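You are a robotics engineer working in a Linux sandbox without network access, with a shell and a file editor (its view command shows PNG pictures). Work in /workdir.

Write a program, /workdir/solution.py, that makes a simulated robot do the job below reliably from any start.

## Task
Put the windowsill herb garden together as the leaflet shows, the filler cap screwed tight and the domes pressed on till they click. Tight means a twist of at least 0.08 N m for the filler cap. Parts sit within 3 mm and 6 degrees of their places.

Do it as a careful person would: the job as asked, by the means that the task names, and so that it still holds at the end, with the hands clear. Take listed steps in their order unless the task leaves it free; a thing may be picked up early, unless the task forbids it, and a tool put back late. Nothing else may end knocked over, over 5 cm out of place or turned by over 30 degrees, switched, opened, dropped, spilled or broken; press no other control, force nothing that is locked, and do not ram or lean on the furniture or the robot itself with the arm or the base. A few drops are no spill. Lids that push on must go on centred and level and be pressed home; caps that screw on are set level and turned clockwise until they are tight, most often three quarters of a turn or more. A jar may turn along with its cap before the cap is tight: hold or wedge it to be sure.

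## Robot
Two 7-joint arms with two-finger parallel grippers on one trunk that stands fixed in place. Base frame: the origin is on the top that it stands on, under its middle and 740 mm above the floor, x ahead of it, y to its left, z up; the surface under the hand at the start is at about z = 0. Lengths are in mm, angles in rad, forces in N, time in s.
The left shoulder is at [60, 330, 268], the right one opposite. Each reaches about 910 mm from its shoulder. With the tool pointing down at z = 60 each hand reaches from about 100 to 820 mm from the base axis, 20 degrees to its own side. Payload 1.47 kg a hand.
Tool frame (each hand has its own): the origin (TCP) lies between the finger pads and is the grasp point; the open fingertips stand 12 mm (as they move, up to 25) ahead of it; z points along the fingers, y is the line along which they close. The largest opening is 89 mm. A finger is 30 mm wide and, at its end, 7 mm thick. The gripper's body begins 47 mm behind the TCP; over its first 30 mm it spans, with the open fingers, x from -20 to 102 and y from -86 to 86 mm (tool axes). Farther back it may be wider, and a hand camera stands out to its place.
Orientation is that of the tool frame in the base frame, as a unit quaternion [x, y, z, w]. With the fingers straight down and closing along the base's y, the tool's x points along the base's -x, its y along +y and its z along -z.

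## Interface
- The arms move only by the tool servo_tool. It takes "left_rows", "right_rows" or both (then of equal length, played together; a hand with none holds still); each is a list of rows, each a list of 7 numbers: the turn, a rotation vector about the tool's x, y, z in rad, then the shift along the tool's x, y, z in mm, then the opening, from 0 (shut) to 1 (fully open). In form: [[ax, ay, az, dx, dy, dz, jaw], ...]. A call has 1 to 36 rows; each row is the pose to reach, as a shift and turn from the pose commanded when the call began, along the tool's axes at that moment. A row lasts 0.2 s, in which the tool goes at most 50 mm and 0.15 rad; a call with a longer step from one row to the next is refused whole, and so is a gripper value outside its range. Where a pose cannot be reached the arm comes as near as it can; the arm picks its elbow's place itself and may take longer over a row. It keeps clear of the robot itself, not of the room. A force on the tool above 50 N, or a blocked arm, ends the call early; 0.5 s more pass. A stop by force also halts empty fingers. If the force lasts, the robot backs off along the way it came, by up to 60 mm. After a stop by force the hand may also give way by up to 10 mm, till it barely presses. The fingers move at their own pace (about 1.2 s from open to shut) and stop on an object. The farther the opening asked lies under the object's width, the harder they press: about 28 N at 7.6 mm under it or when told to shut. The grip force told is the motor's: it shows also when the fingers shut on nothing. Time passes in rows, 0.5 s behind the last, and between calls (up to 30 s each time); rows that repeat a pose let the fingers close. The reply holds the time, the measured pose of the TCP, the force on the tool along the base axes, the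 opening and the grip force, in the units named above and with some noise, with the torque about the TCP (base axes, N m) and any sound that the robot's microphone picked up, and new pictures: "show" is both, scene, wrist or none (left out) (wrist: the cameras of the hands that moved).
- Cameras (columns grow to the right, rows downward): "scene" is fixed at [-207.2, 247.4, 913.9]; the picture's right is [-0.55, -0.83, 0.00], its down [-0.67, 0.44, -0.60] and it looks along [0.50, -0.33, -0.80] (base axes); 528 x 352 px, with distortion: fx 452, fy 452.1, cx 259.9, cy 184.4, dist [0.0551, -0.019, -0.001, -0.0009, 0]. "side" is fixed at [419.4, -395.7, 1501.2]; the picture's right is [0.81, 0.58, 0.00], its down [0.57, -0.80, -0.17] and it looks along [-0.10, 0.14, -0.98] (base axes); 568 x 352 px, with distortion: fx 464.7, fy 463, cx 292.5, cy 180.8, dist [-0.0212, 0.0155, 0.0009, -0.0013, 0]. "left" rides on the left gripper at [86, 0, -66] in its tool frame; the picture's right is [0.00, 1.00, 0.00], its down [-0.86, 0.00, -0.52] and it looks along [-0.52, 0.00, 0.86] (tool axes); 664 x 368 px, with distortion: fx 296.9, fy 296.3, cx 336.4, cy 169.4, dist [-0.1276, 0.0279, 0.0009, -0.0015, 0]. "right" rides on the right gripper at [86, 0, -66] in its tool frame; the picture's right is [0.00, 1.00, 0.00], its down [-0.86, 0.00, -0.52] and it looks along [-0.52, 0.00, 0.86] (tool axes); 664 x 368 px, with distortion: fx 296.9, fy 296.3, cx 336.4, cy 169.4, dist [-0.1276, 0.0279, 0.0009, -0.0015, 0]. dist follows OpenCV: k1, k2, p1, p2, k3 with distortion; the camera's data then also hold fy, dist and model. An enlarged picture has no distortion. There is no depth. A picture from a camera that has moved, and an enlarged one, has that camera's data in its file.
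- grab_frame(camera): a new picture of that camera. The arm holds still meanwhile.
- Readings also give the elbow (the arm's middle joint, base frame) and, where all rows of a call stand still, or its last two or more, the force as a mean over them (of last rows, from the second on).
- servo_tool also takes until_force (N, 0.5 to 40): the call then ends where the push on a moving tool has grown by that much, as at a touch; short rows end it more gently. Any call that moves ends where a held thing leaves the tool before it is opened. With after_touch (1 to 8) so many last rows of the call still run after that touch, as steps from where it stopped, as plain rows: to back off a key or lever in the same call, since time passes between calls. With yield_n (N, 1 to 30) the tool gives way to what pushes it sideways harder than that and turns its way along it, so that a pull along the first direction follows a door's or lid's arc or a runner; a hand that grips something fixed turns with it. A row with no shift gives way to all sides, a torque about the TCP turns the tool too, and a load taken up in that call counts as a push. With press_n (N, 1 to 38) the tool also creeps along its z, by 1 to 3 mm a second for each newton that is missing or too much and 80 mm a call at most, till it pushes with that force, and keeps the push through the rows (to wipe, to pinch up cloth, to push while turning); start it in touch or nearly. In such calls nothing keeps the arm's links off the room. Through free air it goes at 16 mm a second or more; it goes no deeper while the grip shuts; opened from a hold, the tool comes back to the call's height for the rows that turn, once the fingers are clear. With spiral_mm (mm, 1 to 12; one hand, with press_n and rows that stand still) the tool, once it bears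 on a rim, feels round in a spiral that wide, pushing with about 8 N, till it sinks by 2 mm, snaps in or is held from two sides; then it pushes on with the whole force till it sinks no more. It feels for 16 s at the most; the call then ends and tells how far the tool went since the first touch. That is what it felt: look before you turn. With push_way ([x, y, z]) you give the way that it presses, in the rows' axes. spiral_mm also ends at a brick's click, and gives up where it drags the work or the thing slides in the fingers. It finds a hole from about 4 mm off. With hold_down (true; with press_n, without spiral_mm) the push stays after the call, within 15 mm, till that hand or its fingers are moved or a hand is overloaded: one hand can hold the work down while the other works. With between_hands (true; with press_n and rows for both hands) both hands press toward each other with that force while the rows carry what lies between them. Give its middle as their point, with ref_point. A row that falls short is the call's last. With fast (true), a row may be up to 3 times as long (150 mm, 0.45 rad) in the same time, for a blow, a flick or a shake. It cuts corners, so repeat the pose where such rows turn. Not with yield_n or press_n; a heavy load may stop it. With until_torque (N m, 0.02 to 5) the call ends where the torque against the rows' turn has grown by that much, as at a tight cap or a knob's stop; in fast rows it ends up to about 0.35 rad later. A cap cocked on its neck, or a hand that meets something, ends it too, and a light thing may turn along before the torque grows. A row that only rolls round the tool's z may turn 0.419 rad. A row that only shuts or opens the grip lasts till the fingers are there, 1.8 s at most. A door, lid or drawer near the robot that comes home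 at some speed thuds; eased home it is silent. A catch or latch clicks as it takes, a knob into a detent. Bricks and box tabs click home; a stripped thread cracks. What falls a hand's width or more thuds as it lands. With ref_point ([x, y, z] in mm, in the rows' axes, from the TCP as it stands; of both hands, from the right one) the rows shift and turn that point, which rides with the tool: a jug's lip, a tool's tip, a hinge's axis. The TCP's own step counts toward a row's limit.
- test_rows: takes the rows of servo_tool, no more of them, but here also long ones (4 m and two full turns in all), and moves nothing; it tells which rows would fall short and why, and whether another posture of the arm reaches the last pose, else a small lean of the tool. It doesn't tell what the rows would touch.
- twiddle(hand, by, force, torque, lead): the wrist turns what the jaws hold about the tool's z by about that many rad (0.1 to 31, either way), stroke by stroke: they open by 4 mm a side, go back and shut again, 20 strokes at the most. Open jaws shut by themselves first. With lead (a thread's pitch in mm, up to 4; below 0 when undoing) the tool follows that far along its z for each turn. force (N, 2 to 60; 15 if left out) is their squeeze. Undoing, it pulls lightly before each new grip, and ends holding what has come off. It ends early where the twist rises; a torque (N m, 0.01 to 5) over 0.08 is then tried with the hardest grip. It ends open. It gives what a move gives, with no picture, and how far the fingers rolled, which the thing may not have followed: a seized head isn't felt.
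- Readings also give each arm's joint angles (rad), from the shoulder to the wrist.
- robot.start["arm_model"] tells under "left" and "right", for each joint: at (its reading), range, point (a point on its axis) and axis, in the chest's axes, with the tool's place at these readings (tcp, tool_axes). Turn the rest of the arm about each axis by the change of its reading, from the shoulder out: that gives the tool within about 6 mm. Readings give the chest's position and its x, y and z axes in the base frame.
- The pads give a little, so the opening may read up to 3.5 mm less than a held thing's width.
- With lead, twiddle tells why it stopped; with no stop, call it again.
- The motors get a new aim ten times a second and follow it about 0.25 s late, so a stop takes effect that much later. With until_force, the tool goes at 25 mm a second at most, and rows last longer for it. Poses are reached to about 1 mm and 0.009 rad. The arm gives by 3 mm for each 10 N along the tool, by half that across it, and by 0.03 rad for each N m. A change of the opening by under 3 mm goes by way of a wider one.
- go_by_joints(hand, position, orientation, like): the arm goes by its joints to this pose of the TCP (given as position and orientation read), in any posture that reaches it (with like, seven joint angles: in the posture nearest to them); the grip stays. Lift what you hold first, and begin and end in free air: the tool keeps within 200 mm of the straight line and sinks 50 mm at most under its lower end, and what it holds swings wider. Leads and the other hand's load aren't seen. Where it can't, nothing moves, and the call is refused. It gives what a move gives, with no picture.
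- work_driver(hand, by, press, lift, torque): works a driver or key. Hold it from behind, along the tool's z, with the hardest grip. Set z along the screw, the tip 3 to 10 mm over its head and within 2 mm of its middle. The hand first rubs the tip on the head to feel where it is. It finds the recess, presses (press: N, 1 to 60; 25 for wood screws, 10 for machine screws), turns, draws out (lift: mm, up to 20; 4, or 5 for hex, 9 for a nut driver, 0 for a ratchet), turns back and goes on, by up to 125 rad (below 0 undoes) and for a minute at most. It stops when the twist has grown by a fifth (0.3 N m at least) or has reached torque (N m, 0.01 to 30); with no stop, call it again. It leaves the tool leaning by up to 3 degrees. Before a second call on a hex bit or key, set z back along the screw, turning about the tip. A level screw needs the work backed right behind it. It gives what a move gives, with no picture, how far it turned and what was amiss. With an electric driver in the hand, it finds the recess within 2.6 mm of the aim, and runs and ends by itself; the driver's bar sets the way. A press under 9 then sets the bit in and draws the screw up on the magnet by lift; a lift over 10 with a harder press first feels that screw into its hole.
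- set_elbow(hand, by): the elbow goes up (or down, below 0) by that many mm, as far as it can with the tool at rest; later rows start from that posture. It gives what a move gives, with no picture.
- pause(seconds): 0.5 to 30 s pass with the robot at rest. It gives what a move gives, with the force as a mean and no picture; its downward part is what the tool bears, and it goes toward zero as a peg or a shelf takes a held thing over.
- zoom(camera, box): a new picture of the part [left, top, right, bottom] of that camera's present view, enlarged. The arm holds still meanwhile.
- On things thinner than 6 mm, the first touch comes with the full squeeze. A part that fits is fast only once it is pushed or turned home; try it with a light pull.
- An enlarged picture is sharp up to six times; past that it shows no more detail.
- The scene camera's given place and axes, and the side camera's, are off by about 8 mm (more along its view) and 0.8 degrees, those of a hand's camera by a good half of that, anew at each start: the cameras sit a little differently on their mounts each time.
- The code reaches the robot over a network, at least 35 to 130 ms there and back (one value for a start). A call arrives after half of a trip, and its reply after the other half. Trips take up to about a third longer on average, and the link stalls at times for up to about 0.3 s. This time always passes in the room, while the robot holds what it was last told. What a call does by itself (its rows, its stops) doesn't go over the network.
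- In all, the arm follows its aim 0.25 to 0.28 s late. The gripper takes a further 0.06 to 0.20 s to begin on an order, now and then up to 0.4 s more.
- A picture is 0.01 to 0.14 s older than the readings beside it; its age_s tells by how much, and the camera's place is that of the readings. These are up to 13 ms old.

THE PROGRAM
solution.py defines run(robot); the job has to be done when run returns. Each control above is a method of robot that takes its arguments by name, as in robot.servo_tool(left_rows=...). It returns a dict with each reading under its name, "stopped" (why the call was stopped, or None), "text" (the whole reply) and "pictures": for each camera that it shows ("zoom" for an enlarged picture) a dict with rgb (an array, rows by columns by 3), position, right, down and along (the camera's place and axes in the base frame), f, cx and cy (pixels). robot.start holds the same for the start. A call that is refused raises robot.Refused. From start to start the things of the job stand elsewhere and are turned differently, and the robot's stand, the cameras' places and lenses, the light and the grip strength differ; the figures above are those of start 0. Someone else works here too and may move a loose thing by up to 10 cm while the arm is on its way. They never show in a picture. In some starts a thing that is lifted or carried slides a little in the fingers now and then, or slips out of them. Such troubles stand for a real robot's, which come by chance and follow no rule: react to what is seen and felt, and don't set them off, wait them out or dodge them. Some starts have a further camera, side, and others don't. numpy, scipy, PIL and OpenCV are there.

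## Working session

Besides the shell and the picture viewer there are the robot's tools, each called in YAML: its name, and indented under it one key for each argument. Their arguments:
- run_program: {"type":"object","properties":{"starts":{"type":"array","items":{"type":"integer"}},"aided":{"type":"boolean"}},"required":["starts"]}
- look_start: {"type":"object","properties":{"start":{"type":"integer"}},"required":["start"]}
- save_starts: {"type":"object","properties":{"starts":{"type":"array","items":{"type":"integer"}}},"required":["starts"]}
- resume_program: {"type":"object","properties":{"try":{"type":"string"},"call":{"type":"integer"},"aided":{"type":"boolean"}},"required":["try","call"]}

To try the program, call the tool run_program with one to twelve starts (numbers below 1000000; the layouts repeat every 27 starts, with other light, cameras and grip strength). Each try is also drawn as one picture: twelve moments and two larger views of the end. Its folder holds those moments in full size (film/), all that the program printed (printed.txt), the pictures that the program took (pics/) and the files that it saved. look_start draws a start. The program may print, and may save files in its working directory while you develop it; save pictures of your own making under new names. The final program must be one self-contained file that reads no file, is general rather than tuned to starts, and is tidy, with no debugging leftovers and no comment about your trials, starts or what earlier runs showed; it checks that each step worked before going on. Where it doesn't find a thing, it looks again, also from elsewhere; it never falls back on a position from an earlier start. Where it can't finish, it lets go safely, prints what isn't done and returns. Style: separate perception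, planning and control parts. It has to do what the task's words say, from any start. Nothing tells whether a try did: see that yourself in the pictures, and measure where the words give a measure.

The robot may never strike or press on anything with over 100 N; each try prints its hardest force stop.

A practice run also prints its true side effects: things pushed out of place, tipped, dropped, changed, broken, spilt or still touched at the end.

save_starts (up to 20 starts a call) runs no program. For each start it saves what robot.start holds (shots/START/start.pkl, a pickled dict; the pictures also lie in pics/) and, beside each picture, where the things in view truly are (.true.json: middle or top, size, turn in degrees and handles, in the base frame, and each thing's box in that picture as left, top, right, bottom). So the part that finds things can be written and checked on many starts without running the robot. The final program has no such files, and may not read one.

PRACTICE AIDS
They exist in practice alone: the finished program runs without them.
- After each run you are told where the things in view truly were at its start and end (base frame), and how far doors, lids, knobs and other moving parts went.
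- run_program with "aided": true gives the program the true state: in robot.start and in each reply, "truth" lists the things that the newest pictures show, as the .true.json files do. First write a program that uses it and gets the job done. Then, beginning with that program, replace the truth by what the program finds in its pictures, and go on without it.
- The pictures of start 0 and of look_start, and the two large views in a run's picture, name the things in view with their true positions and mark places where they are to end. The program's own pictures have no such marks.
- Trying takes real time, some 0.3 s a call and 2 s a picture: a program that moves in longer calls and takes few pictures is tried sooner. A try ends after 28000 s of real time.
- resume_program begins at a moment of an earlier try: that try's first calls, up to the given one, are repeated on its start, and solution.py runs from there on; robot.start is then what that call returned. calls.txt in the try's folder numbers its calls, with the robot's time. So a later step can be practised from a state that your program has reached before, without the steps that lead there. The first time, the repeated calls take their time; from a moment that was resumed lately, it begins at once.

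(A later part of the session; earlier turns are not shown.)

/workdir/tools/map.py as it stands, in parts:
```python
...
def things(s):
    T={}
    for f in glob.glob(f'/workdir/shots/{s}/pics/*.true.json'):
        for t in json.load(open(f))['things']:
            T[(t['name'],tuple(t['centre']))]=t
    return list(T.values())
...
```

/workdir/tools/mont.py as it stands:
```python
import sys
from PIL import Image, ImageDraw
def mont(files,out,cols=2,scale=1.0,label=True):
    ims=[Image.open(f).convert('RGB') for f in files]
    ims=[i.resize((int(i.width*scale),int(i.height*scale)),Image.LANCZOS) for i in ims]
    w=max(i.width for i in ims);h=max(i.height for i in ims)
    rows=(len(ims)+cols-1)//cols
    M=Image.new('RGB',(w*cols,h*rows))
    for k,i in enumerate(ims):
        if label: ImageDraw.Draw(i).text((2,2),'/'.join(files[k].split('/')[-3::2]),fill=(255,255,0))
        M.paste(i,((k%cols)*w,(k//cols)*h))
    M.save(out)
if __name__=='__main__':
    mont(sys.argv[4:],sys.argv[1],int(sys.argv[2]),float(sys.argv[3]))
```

View /workdir/tmp/b.png

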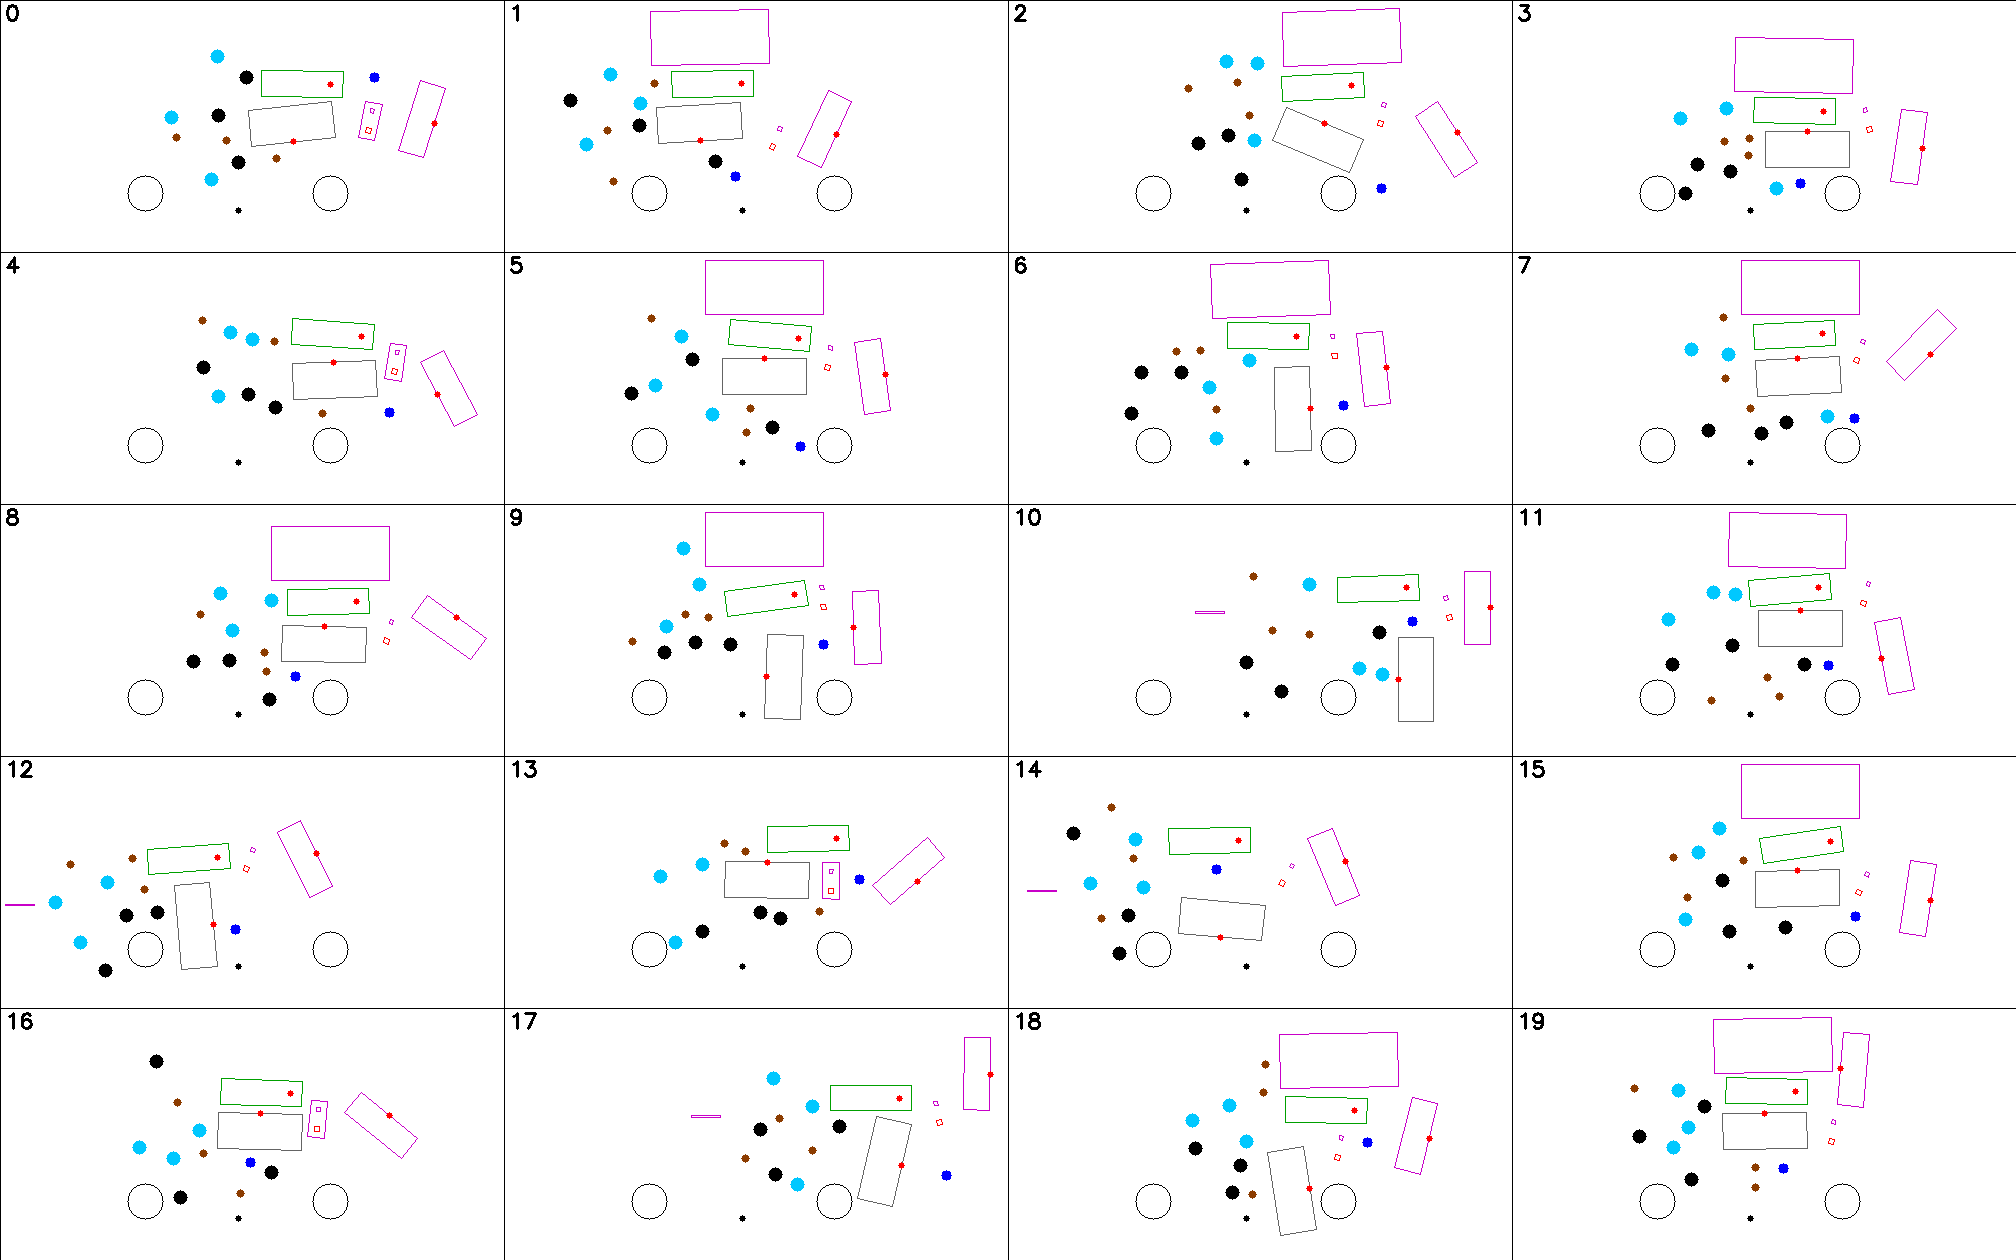

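```bash
cd /workdir; python3 tools/mont.py tmp/a.png 3 1 shots/0/pics/000_scene.png shots/0/pics/000_left.png shots/0/pics/000_right.png shots/18/pics/000_scene.png shots/18/pics/000_left.png shots/18/pics/000_right.png shots/12/pics/000_scene.png shots/12/pics/000_left.png shots/12/pics/000_right.png shots/17/pics/000_scene.png shots/17/pics/000_left.png shots/17/pics/000_right.png; ls runs/004_start0/pics runs/005_start0/pics runs/006_start0/pics runs/007_start0/pics | tr '\n' ' ' | sed 's/[0-9a-z_]*\.json//g'
```

```text
runs/004_start0/pics:  000_left.png  000_right.png  000_scene.png  000_side.png  022_scene.png  029_right.png  030_right.png  runs/005_start0/pics:  000_left.png  000_right.png  000_scene.png  000_side.png  004_right.png  010_right.png  013_right.png  013_scene.png  015_right.png  015_scene.png  016_right.png  016_scene.png  017_right.png  017_scene.png  019_right.png  019_scene.png  022_right.png  026_right.png  030_right.png  030_scene.png  032_right.png  032_scene.png  036_right.png  036_scene.png  runs/006_start0/pics:  041_right.png  041_scene.png  045_right.png  050_right.png  053_right.png  054_right.png  058_right.png  062_left.png  067_left.png  070_left.png  071_left.png  075_left.png  077_left.png  082_left.png  084_left.png  085_left.png  089_left.png  092_left.png  096_left.png  099_left.png  100_left.png  103_left.png  107_right.png  111_right.png  114_right.png  115_right.png  118_right.png  121_right.png  125_right.png  127_right.png  129_right.png  132_right.png  runs/007_start0/pics:  120_right.png  123_right.png  127_right.png  129_right.png  131_right.png  134_right.png  139_zoom.png  142_zoom.png  146_zoom.png  149_zoom.png 
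```

View /workdir/tmp/a.png

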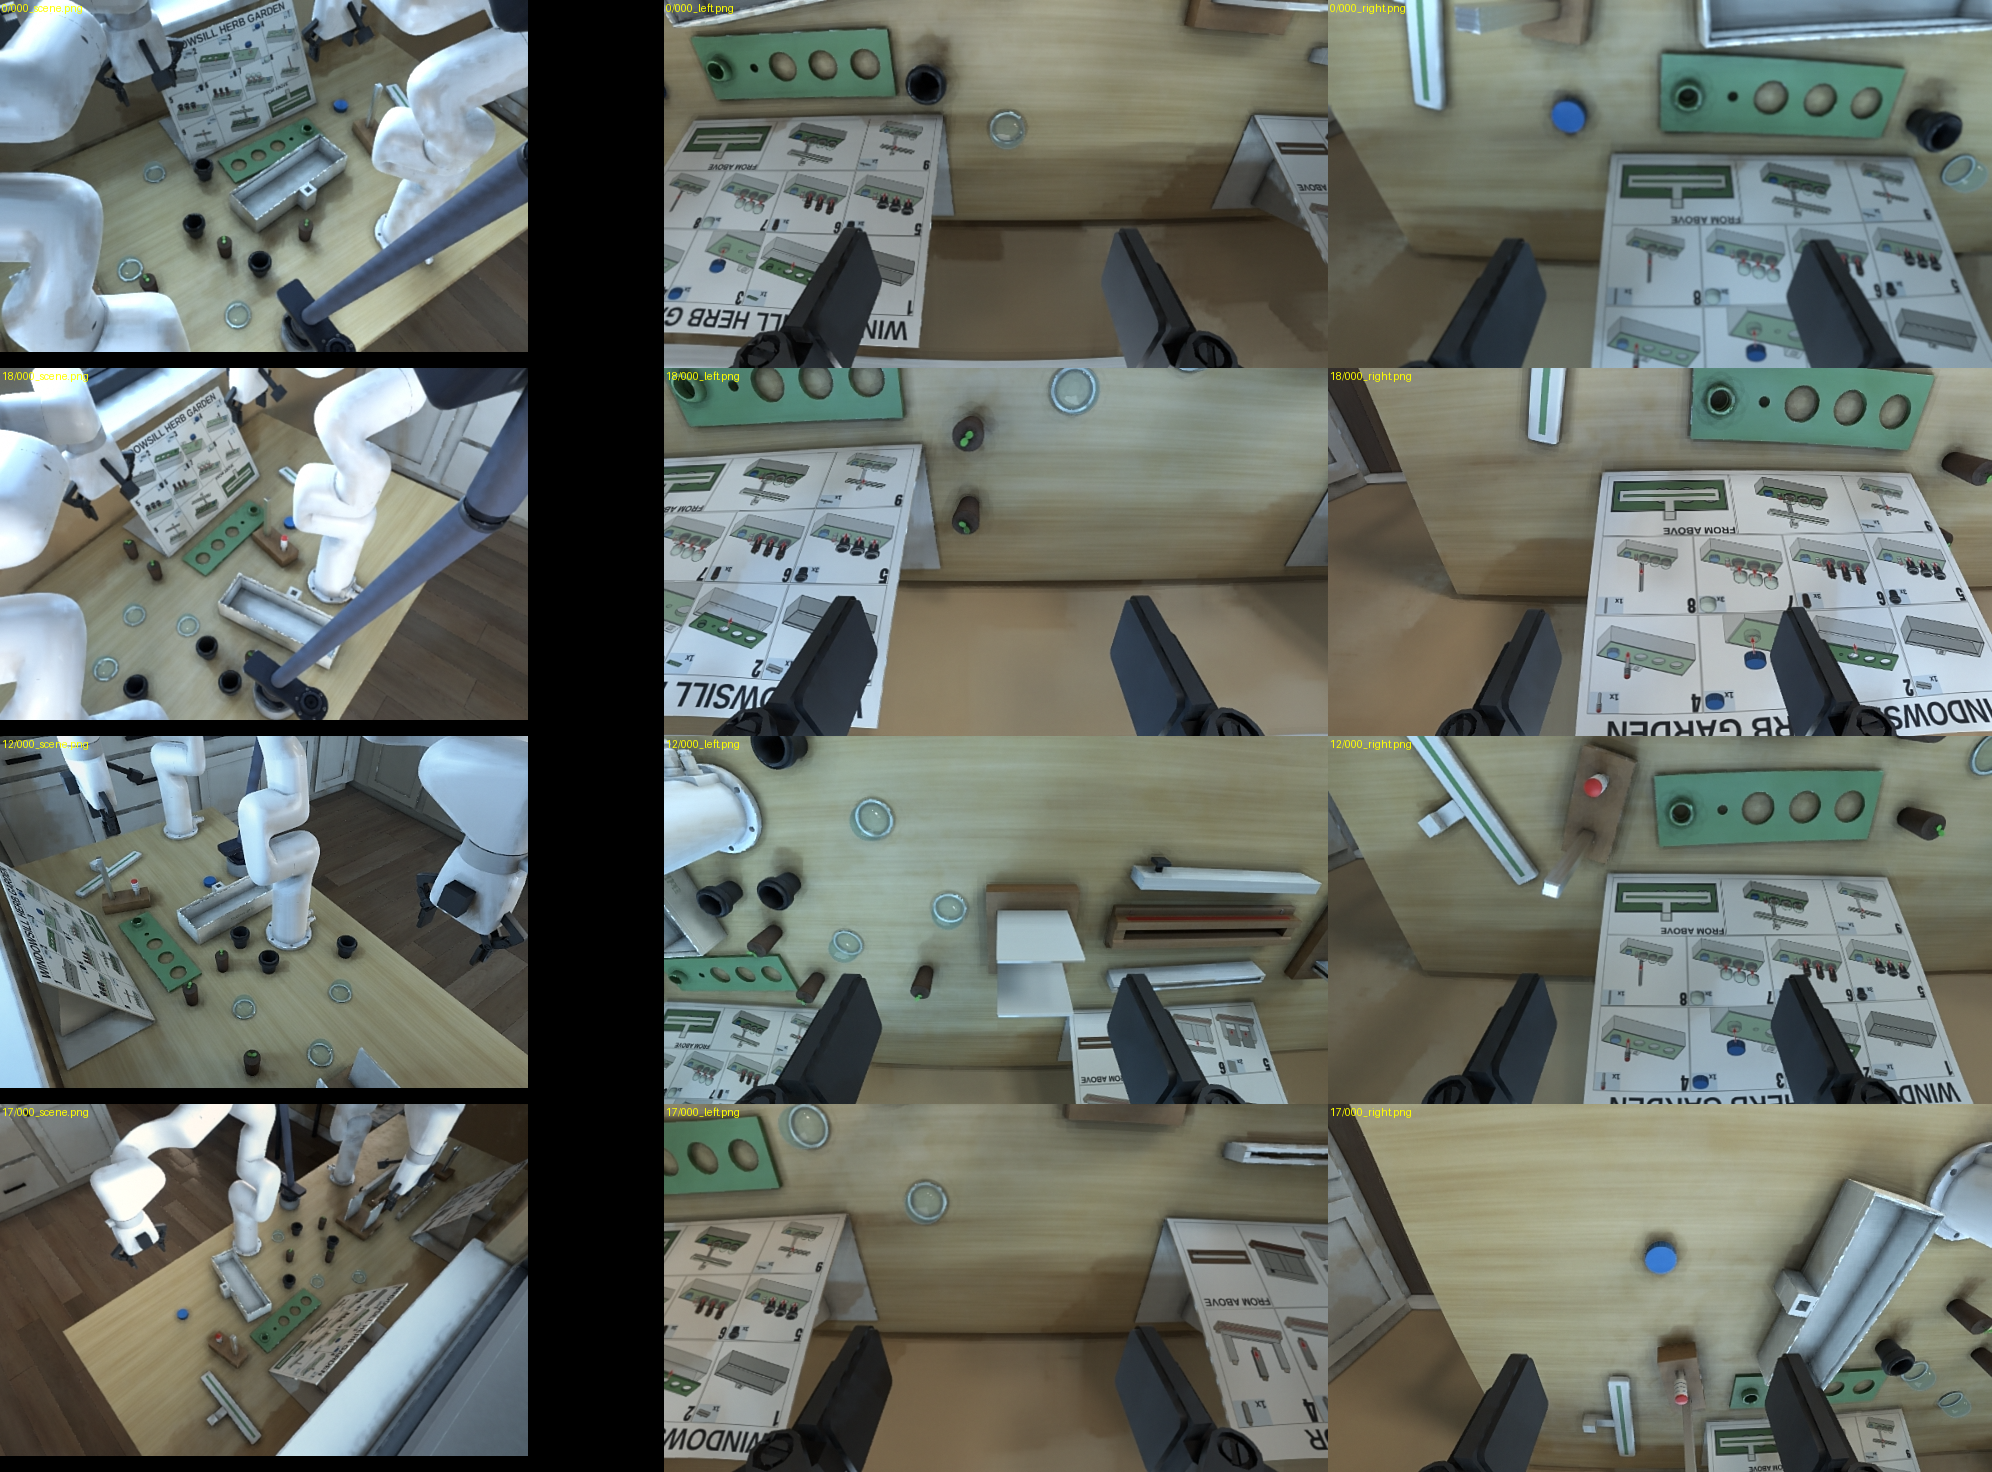

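```bash
cd /workdir; R=runs/005_start0/pics; S=runs/006_start0/pics; python3 tools/mont.py tmp/a.png 3 1 $R/004_right.png $R/010_right.png $R/013_right.png $R/022_right.png $R/026_right.png $R/030_right.png $S/045_right.png $S/050_right.png $S/053_right.png $S/062_left.png $S/070_left.png $S/075_left.png $S/084_left.png $S/089_left.png $S/099_left.png; python3 tools/mont.py tmp/b.png 3 1 $S/107_right.png $S/111_right.png $S/114_right.png runs/007_start0/pics/120_right.png runs/007_start0/pics/123_right.png runs/007_start0/pics/127_right.png runs/007_start0/pics/134_right.png runs/007_start0/pics/139_zoom.png runs/007_start0/pics/146_zoom.png
```

```text
(no output)
```

View /workdir/tmp/a.png

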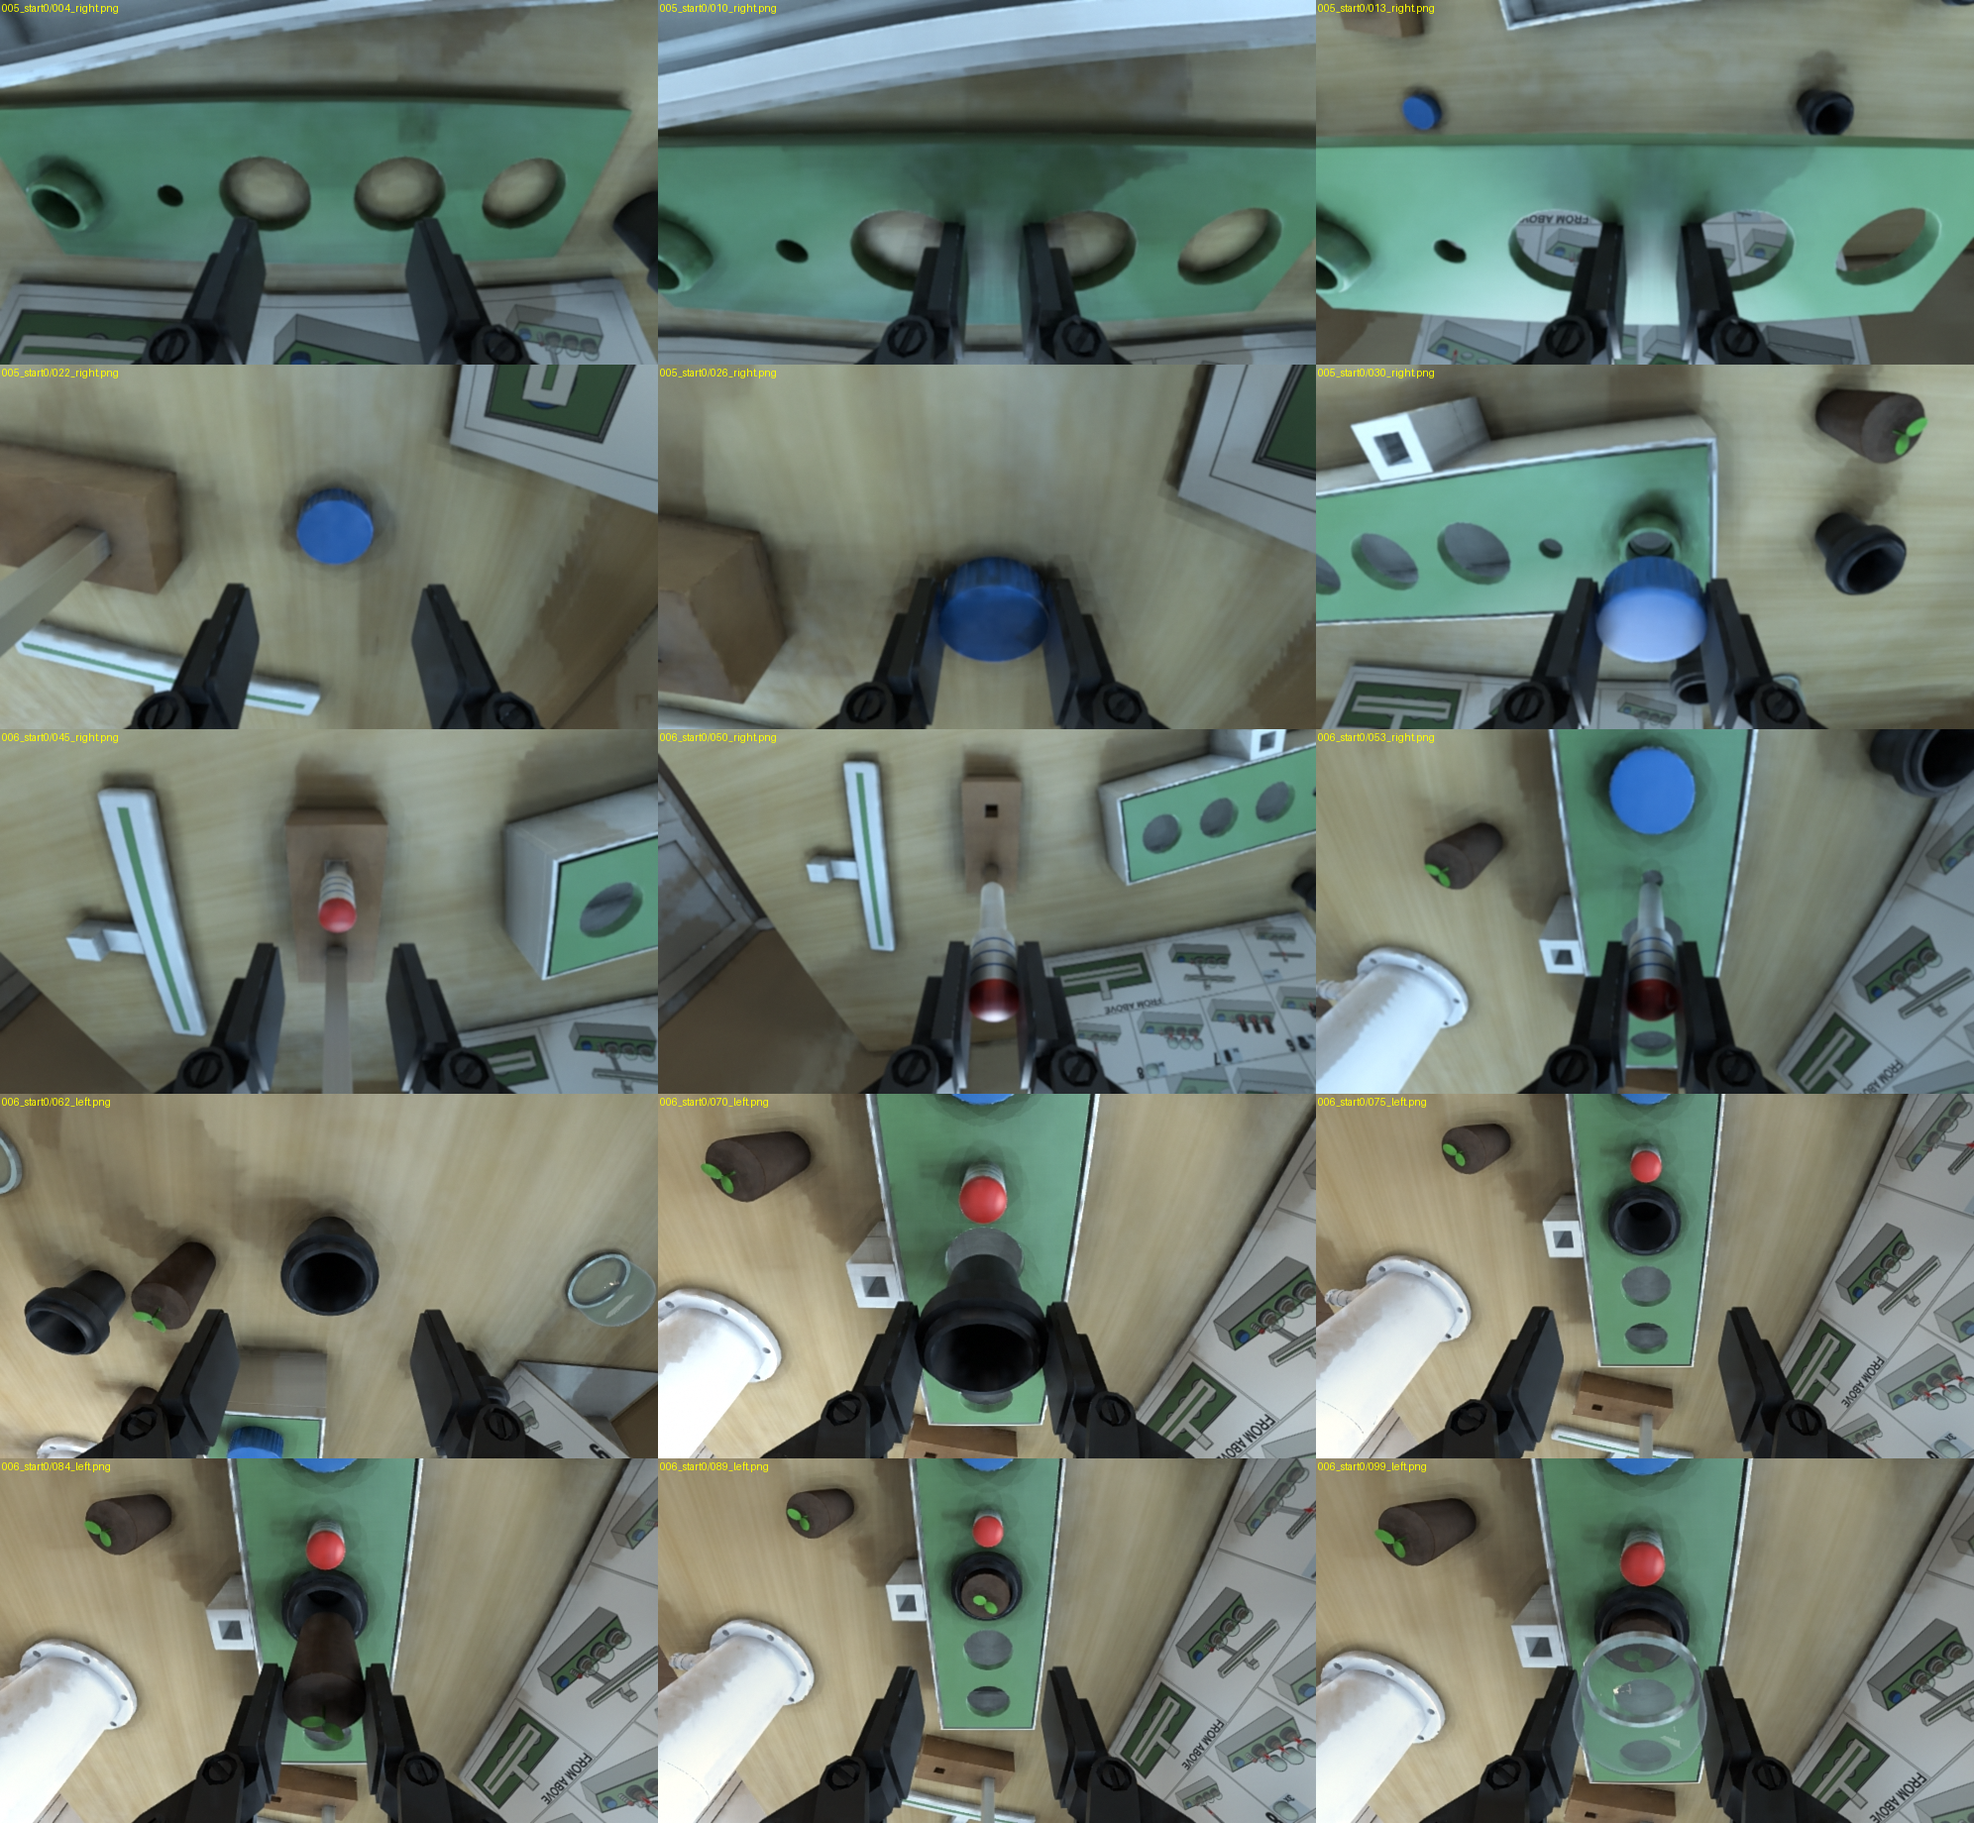

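View /workdir/tmp/b.png

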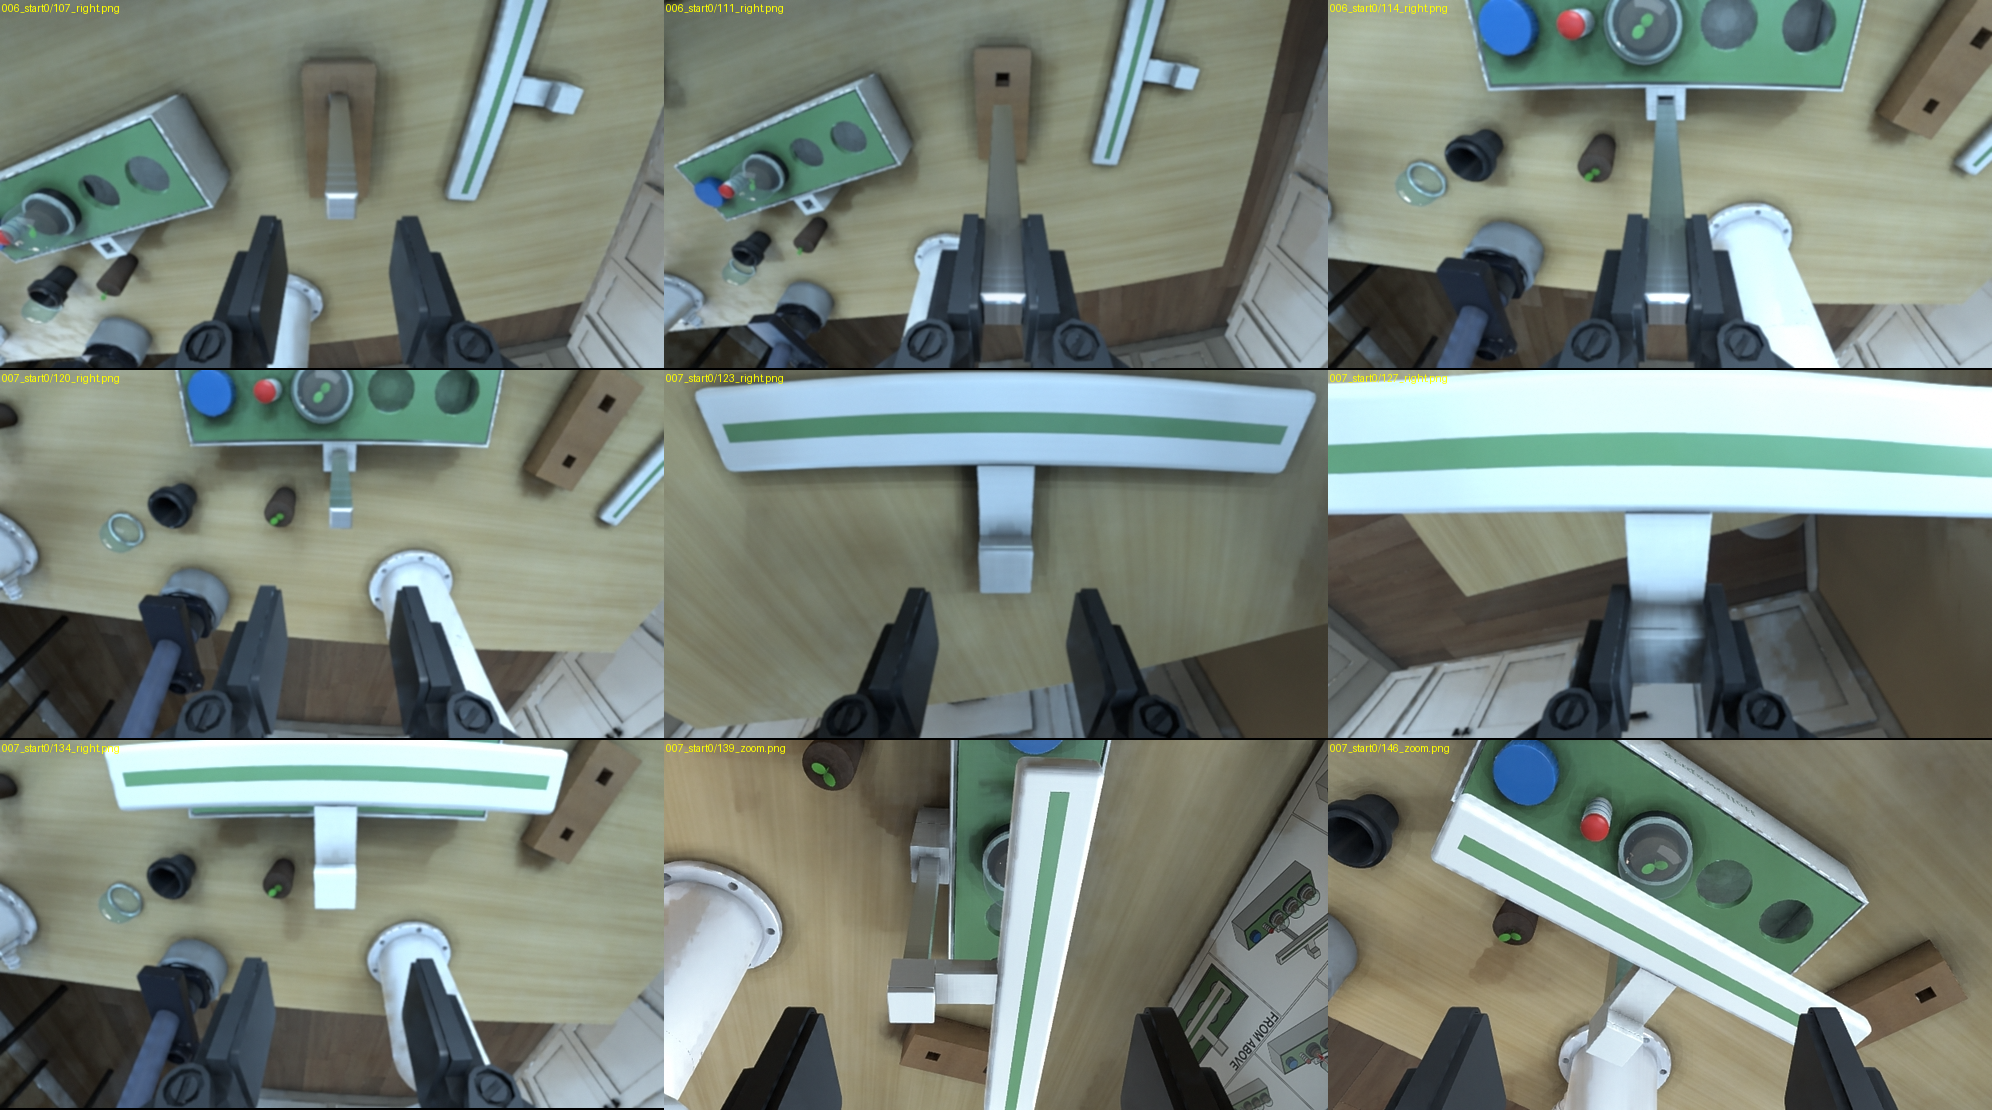

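```bash
cd /workdir; cat runs/005_start0/printed.txt | cut -c1-260 | tail -32; grep -n twiddle runs/005_start0/calls.txt | cut -c1-300; python3 - <<'E'
import pickle,sys
sys.path.insert(0,'tools')
from map import things
for s in range(20):
    st=pickle.load(open(f'shots/{s}/start.pkl','rb'))
    lf=[(t['centre'],t['yaw']) for t in things(s) if 'leaflet' in t['name']]
    dk=[(t['centre'][:2]) for t in things(s) if 'deck' in t['name']]
    print(s,st['left_position'],st['right_position'],st['chest position'],lf,dk)
E
```

```text
r 30.6 [ 322.7 -204.9   79.9] err [ 1.01 -0.39  9.9 ] F [-0.3, -1.2, 0.4] T [-0.07, -0.01, -0.02] gap 19.6 gf 27.9 ["stopped in row 9 (right hand): the force on the tool changed by as much as was asked; the commanded pose now lies on the row's line, as far alo
   TRUE deck [320.0, -190.0, 65.0] 97.0 1 [52.0, 78.0]
   TRUE tank [307.0, -192.0, 30.0] 96.0 0 [0.0, 60.0]
r 32.4 [ 322.9 -204.9   79.6] err [ 0.2  0.  -0.3] F [-1.3, -4.4, 6.8] T [-0.09, 0.16, 0.14] gap 19.6 gf 28.3 
   TRUE deck [320.0, -190.0, 65.0] 96.0 1 [52.0, 77.0]
   TRUE tank [307.0, -192.0, 30.0] 96.0 0 [0.0, 60.0]
r 34.2 [ 323.  -204.8   79.7] err [0.1 0.1 0.1] F [-0.1, 0.0, -0.3] T [-0.02, 0.01, 0.03] gap 55.0 gf 0.0 
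r 35.6 [ 318.1 -204.5  196.7] err [-3.59  0.01 -3.3 ] F [0.3, 1.2, -0.8] T [0.01, 0.0, -0.02] gap 55.0 gf 0.0 
   TRUE deck [320.0, -190.0, 62.0] 96.0 0 [52.0, 72.0]
   TRUE tank [307.0, -192.0, 30.0] 96.0 0 [0.0, 60.0]
CAP
r 36.6 [ 318.5 -203.7  276.8] err [-3.19  0.81 -3.2 ] F [0.1, -0.1, -0.8] T [0.01, 0.03, 0.03] gap 55.0 gf 0.0 
r 39.8 [ 472.1 -486.4  280. ] err [ 0.2 -0.8  0. ] F [-0.1, -0.4, -0.5] T [-0.01, 0.0, 0.03] gap 55.0 gf 0.1 
r 41.6 [ 472.6 -487.4   89.8] err [ 0.7 -1.8 -0.2] F [0.2, -0.8, -0.7] T [-0.02, 0.01, 0.01] gap 59.6 gf 0.1 
r 43.0 [ 471.6 -487.1   28.1] err [-0.3 -1.5 -0.9] F [0.1, 0.3, 0.2] T [0.0, 0.01, 0.0] gap 59.6 gf 0.2 
r 44.4 [ 471.6 -487.1   28.1] err [-0.3 -1.5 -0.9] F [-0.3, -0.2, -0.3] T [0.01, 0.0, 0.05] gap 38.6 gf 27.3 
r 45.6 [ 471.6 -487.1   28.1] err [-0.3 -1.5 -0.9] F [0.1, -0.7, 0.4] T [0.02, -0.01, 0.0] gap 38.6 gf 27.6 
r 47.7 [ 471.5 -487.1  277.8] err [-0.4 -1.5 -2.2] F [-1.0, 0.8, 0.4] T [0.0, 0.0, 0.0] gap 38.6 gf 27.9 
r 49.6 [306.2 -75.2 280.2] err [-0.88  0.13  0.2 ] F [1.6, 0.2, -1.0] T [-0.01, 0.03, 0.02] gap 38.6 gf 28.2 
r 51.4 [306.9 -75.1 131.4] err [-0.18  0.23  1.4 ] F [-0.9, 0.1, -0.4] T [0.04, 0.0, 0.0] gap 38.6 gf 27.5 
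   TRUE cap [306.0, -75.0, 111.0] -155.0 0 [103.0, 119.0]
r 52.6 [307.1 -75.2 110.1] err [0.02 0.13 2.1 ] F [0.3, -0.5, -0.1] T [-0.01, 0.01, -0.03] gap 38.6 gf 27.8 
r 55.2 [307.3 -75.4  92.8] err [ 0.22 -0.07 12.8 ] F [-0.6, -0.2, 1.0] T [0.01, 0.04, 0.0] gap 38.5 gf 27.7 ["stopped in row 10 (right hand): the force on the tool changed by as much as was asked; the commanded pose now lies on the row's line, as far along as 
   TRUE cap [306.0, -75.0, 73.0] -154.0 0 [65.0, 81.0]
r 57.0 [307.3 -75.4  92.8] err [0. 0. 0.] F [-0.6, -1.7, 5.5] T [0.0, 0.11, -0.02] gap 38.5 gf 27.7 
   TRUE cap [306.0, -75.0, 73.0] -154.0 0 [65.0, 81.0]
r 96.8 [306.1 -75.5  89.7] err None F [0.1, 1.3, 0.6] T [0.01, 0.0, 0.02] gap 58.0 gf 0.1 ['fingers rolled: 9.25', 'strokes: 5', 'stopped: the twist at the wrist rose to the torque asked for']
[0.557, -0.143, 0.253, 2.642, 0.051, 0.637, 0.028]
r 98.3 [306.5 -76.2 150.3] err [-0.58 -0.87  0.3 ] F [0.9, 0.1, -0.3] T [0.04, 0.02, -0.04] gap 60.0 gf 0.0 
   TRUE cap [307.0, -75.0, 68.0] 26.0 0 [60.0, 76.0]
   TRUE deck [320.0, -189.0, 62.0] 97.0 0 [52.0, 72.0]
   TRUE tank [306.0, -191.0, 30.0] 96.0 0 [0.0, 60.0]
29:29 96.8 s twiddle
0 [459.1, 58.5, 351.3] [427.2, -369.7, 287.3] [-0.1, 0.2, 268.2] [] [[450.0, -230.0]]
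1 [186.9, 710.1, 338.9] [462.5, 15.6, 297.4] [-0.2, 0.1, 267.8] [([616.0, 114.0, 133.0], -89.0)] [[450.0, 104.0]]
2 [457.2, -72.3, 262.5] [549.7, -330.0, 262.3] [-0.1, -0.3, 268.0] [([616.0, -342.0, 133.0], -88.0)] [[439.0, -275.0]]
3 [503.8, 22.7, 265.8] [447.3, -359.8, 266.2] [-0.0, 0.1, 268.0] [([516.0, -157.0, 133.0], -91.0)] [[354.0, -159.0]]
4 [386.0, -66.1, 327.3] [186.2, -710.0, 299.7] [0.2, 0.1, 268.1] [] [[456.0, -338.0]]
5 [457.7, 203.7, 286.4] [424.0, -185.8, 280.5] [-0.1, 0.0, 268.0] [([624.0, -80.0, 133.0], -90.0)] [[451.0, -99.0]]
6 [427.9, 177.0, 284.0] [365.1, -142.1, 310.4] [0.1, -0.3, 267.9] [([615.0, -88.0, 133.0], -88.0)] [[450.0, -80.0]]
7 [459.7, -54.3, 231.5] [351.6, -495.4, 332.9] [0.1, -0.2, 267.9] [([624.0, -180.0, 133.0], -90.0)] [[454.0, -159.0]]
8 [456.7, -74.2, 231.8] [408.3, -488.7, 323.7] [-0.2, 0.1, 267.9] [([574.0, -330.0, 133.0], -90.0)] [[401.0, -322.0]]
9 [495.5, 311.3, 261.0] [441.5, -138.8, 294.8] [-0.0, 0.0, 268.0] [([624.0, -80.0, 133.0], -90.0)] [[413.0, -87.0]]
10 [455.6, -81.7, 259.4] [67.9, -730.4, 362.6] [0.0, -0.0, 268.0] [] [[447.0, -472.0]]
11 [373.1, 118.6, 358.7] [412.5, -209.9, 304.9] [0.1, -0.1, 268.0] [([619.0, -134.0, 133.0], -91.0)] [[443.0, -142.0]]
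12 [68.6, 730.3, 335.9] [389.6, 41.5, 321.3] [-0.0, 0.1, 268.0] [] [[382.0, 176.0]]
13 [503.5, 47.0, 351.0] [371.5, -276.2, 311.3] [0.1, -0.0, 268.0] [] [[455.0, -236.0]]
14 [68.6, 730.4, 339.6] [389.0, 45.4, 359.1] [-0.1, 0.0, 268.0] [] [[448.0, 129.0]]
15 [504.3, 91.9, 285.8] [398.3, -235.5, 311.2] [0.1, 0.0, 267.9] [([624.0, -180.0, 133.0], -90.0)] [[432.0, -185.0]]
16 [340.6, 193.0, 345.6] [365.6, -139.7, 337.1] [-0.1, 0.1, 268.1] [] [[447.0, -84.0]]
17 [462.7, -13.3, 321.7] [68.0, -730.3, 279.8] [0.0, 0.2, 268.1] [] [[428.0, -461.0]]
18 [461.9, -28.4, 310.9] [441.2, -464.6, 300.7] [0.1, -0.0, 268.0] [([563.0, -332.0, 133.0], -89.0)] [[385.0, -286.0]]
19 [436.7, 153.3, 289.1] [375.9, -109.6, 309.1] [-0.0, 0.2, 268.0] [([615.0, -82.0, 133.0], -89.0)] [[453.0, -60.0]]
```

```bash
cd /workdir; df -h . | tail -1; python3 - <<'E'
import pickle,sys,numpy as np
from scipy.spatial.transform import Rotation as Ro
np.set_printoptions(precision=4,suppress=True,linewidth=200)
for s in range(0,20,2):
    st=pickle.load(open(f'shots/{s}/start.pkl','rb'))
    for h in('left','right'):
        p=st['pictures'][h];R=Ro.from_quat(st[h+'_orientation']).as_matrix()
        print(s,h,R.T@(np.array(p['position'])-st[h+'_position']),R.T@p['along'],R.T@p['right'],p['f'],p['fy'],p['cx'],p['cy'],p['dist'],p['rgb'].shape)
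print(st['pictures']['left'].keys())
E
```

```text
/dev/vda        252G  1.5G   80G   2% /
0 left [ 87.4651   0.2098 -67.475 ] [-0.5168 -0.0012  0.8561] [-0.001   1.      0.0007] 296.9 296.3 336.4 169.4 [-0.1276  0.0279  0.0009 -0.0015  0.    ] (368, 664, 3)
0 right [ 86.5   0.7 -67.4] [-0.5168  0.0002  0.8561] [-0.0002  1.     -0.0004] 296.9 296.3 336.4 169.4 [-0.1276  0.0279  0.0009 -0.0015  0.    ] (368, 664, 3)
2 left [ 86.4   0.9 -67.2] [-0.5181 -0.0006  0.8554] [-0.0002  1.      0.0007] 296.9 296.3 336.4 169.4 [-0.1276  0.0279  0.0009 -0.0015  0.    ] (368, 664, 3)
2 right [ 86.1659  -0.3725 -66.8725] [-0.5173  0.0002  0.8558] [0.0011 1.     0.0005] 296.9 296.3 336.4 169.4 [-0.1276  0.0279  0.0009 -0.0015  0.    ] (368, 664, 3)
4 left [ 86.4   0.8 -67.2] [-0.518  -0.0002  0.8555] [0.0002 1.     0.0004] 296.9 296.3 336.4 169.4 [-0.1276  0.0279  0.0009 -0.0015  0.    ] (368, 664, 3)
4 right [ 86.1  -0.2 -66.7] [-0.5175 -0.0005  0.8556] [0.0002 1.     0.0007] 296.9 296.3 336.4 169.4 [-0.1276  0.0279  0.0009 -0.0015  0.    ] (368, 664, 3)
6 left [ 85.8   0.6 -67.3] [-0.5167  0.      0.8562] [0.0004 1.     0.0002] 296.9 296.3 336.4 169.4 [-0.1276  0.0279  0.0009 -0.0015  0.    ] (368, 664, 3)
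6 right [ 86.2  -0.2 -66.9] [-0.5162  0.      0.8564] [0.0004 1.     0.0002] 296.9 296.3 336.4 169.4 [-0.1276  0.0279  0.0009 -0.0015  0.    ] (368, 664, 3)
8 left [ 85.5   0.9 -67.3] [-0.5165 -0.0001  0.8563] [-0.0009  1.     -0.0005] 296.9 296.3 336.4 169.4 [-0.1276  0.0279  0.0009 -0.0015  0.    ] (368, 664, 3)
8 right [ 86.3  -0.1 -67.2] [-0.5166 -0.0003  0.8562] [-0.0015  1.     -0.0005] 296.9 296.3 336.4 169.4 [-0.1276  0.0279  0.0009 -0.0015  0.    ] (368, 664, 3)
10 left [ 87.2  -0.4 -67.4] [-0.5171 -0.0002  0.8559] [0.     1.     0.0002] 296.9 296.3 336.4 169.4 [-0.1276  0.0279  0.0009 -0.0015  0.    ] (368, 664, 3)
10 right [ 86.6   0.4 -67. ] [-0.5173  0.0004  0.8558] [ 0.0004  1.     -0.0002] 296.9 296.3 336.4 169.4 [-0.1276  0.0279  0.0009 -0.0015  0.    ] (368, 664, 3)
12 left [ 86.8  -0.6 -67.1] [-0.517  -0.0019  0.856 ] [0.0004 1.     0.0024] 296.9 296.3 336.4 169.4 [-0.1276  0.0279  0.0009 -0.0015  0.    ] (368, 664, 3)
12 right [ 87.0002   0.026  -66.7   ] [-0.517  -0.0009  0.856 ] [0.0018 1.     0.0021] 296.9 296.3 336.4 169.4 [-0.1276  0.0279  0.0009 -0.0015  0.    ] (368, 664, 3)
14 left [ 88.   -0.2 -67.6] [-0.5171  0.0001  0.8559] [ 0.      1.     -0.0002] 296.9 296.3 336.4 169.4 [-0.1276  0.0279  0.0009 -0.0015  0.    ] (368, 664, 3)
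14 right [ 87.5   0.7 -66.5] [-0.5172  0.0003  0.8558] [-0.0001  1.     -0.0003] 296.9 296.3 336.4 169.4 [-0.1276  0.0279  0.0009 -0.0015  0.    ] (368, 664, 3)
16 left [ 85.6  -0.1 -67.3] [-0.5172  0.0001  0.8559] [-0.0005  1.     -0.0004] 296.9 296.3 336.4 169.4 [-0.1276  0.0279  0.0009 -0.0015  0.    ] (368, 664, 3)
16 right [ 86.4  -0.1 -67. ] [-0.5174  0.0001  0.8557] [-0.0006  1.     -0.0004] 296.9 296.3 336.4 169.4 [-0.1276  0.0279  0.0009 -0.0015  0.    ] (368, 664, 3)
18 left [ 86.7   0.6 -67.1] [-0.5182  0.0022  0.8553] [ 0.0009  1.     -0.002 ] 296.9 296.3 336.4 169.4 [-0.1276  0.0279  0.0009 -0.0015  0.    ] (368, 664, 3)
18 right [ 85.9   0.3 -67.2] [-0.5184  0.0024  0.8552] [ 0.0011  1.     -0.0021] 296.9 296.3 336.4 169.4 [-0.1276  0.0279  0.0009 -0.0015  0.    ] (368, 664, 3)
dict_keys(['position', 'right', 'down', 'along', 'f', 'cx', 'cy', 'fy', 'dist', 'model', 'age_s', 'rgb'])
```

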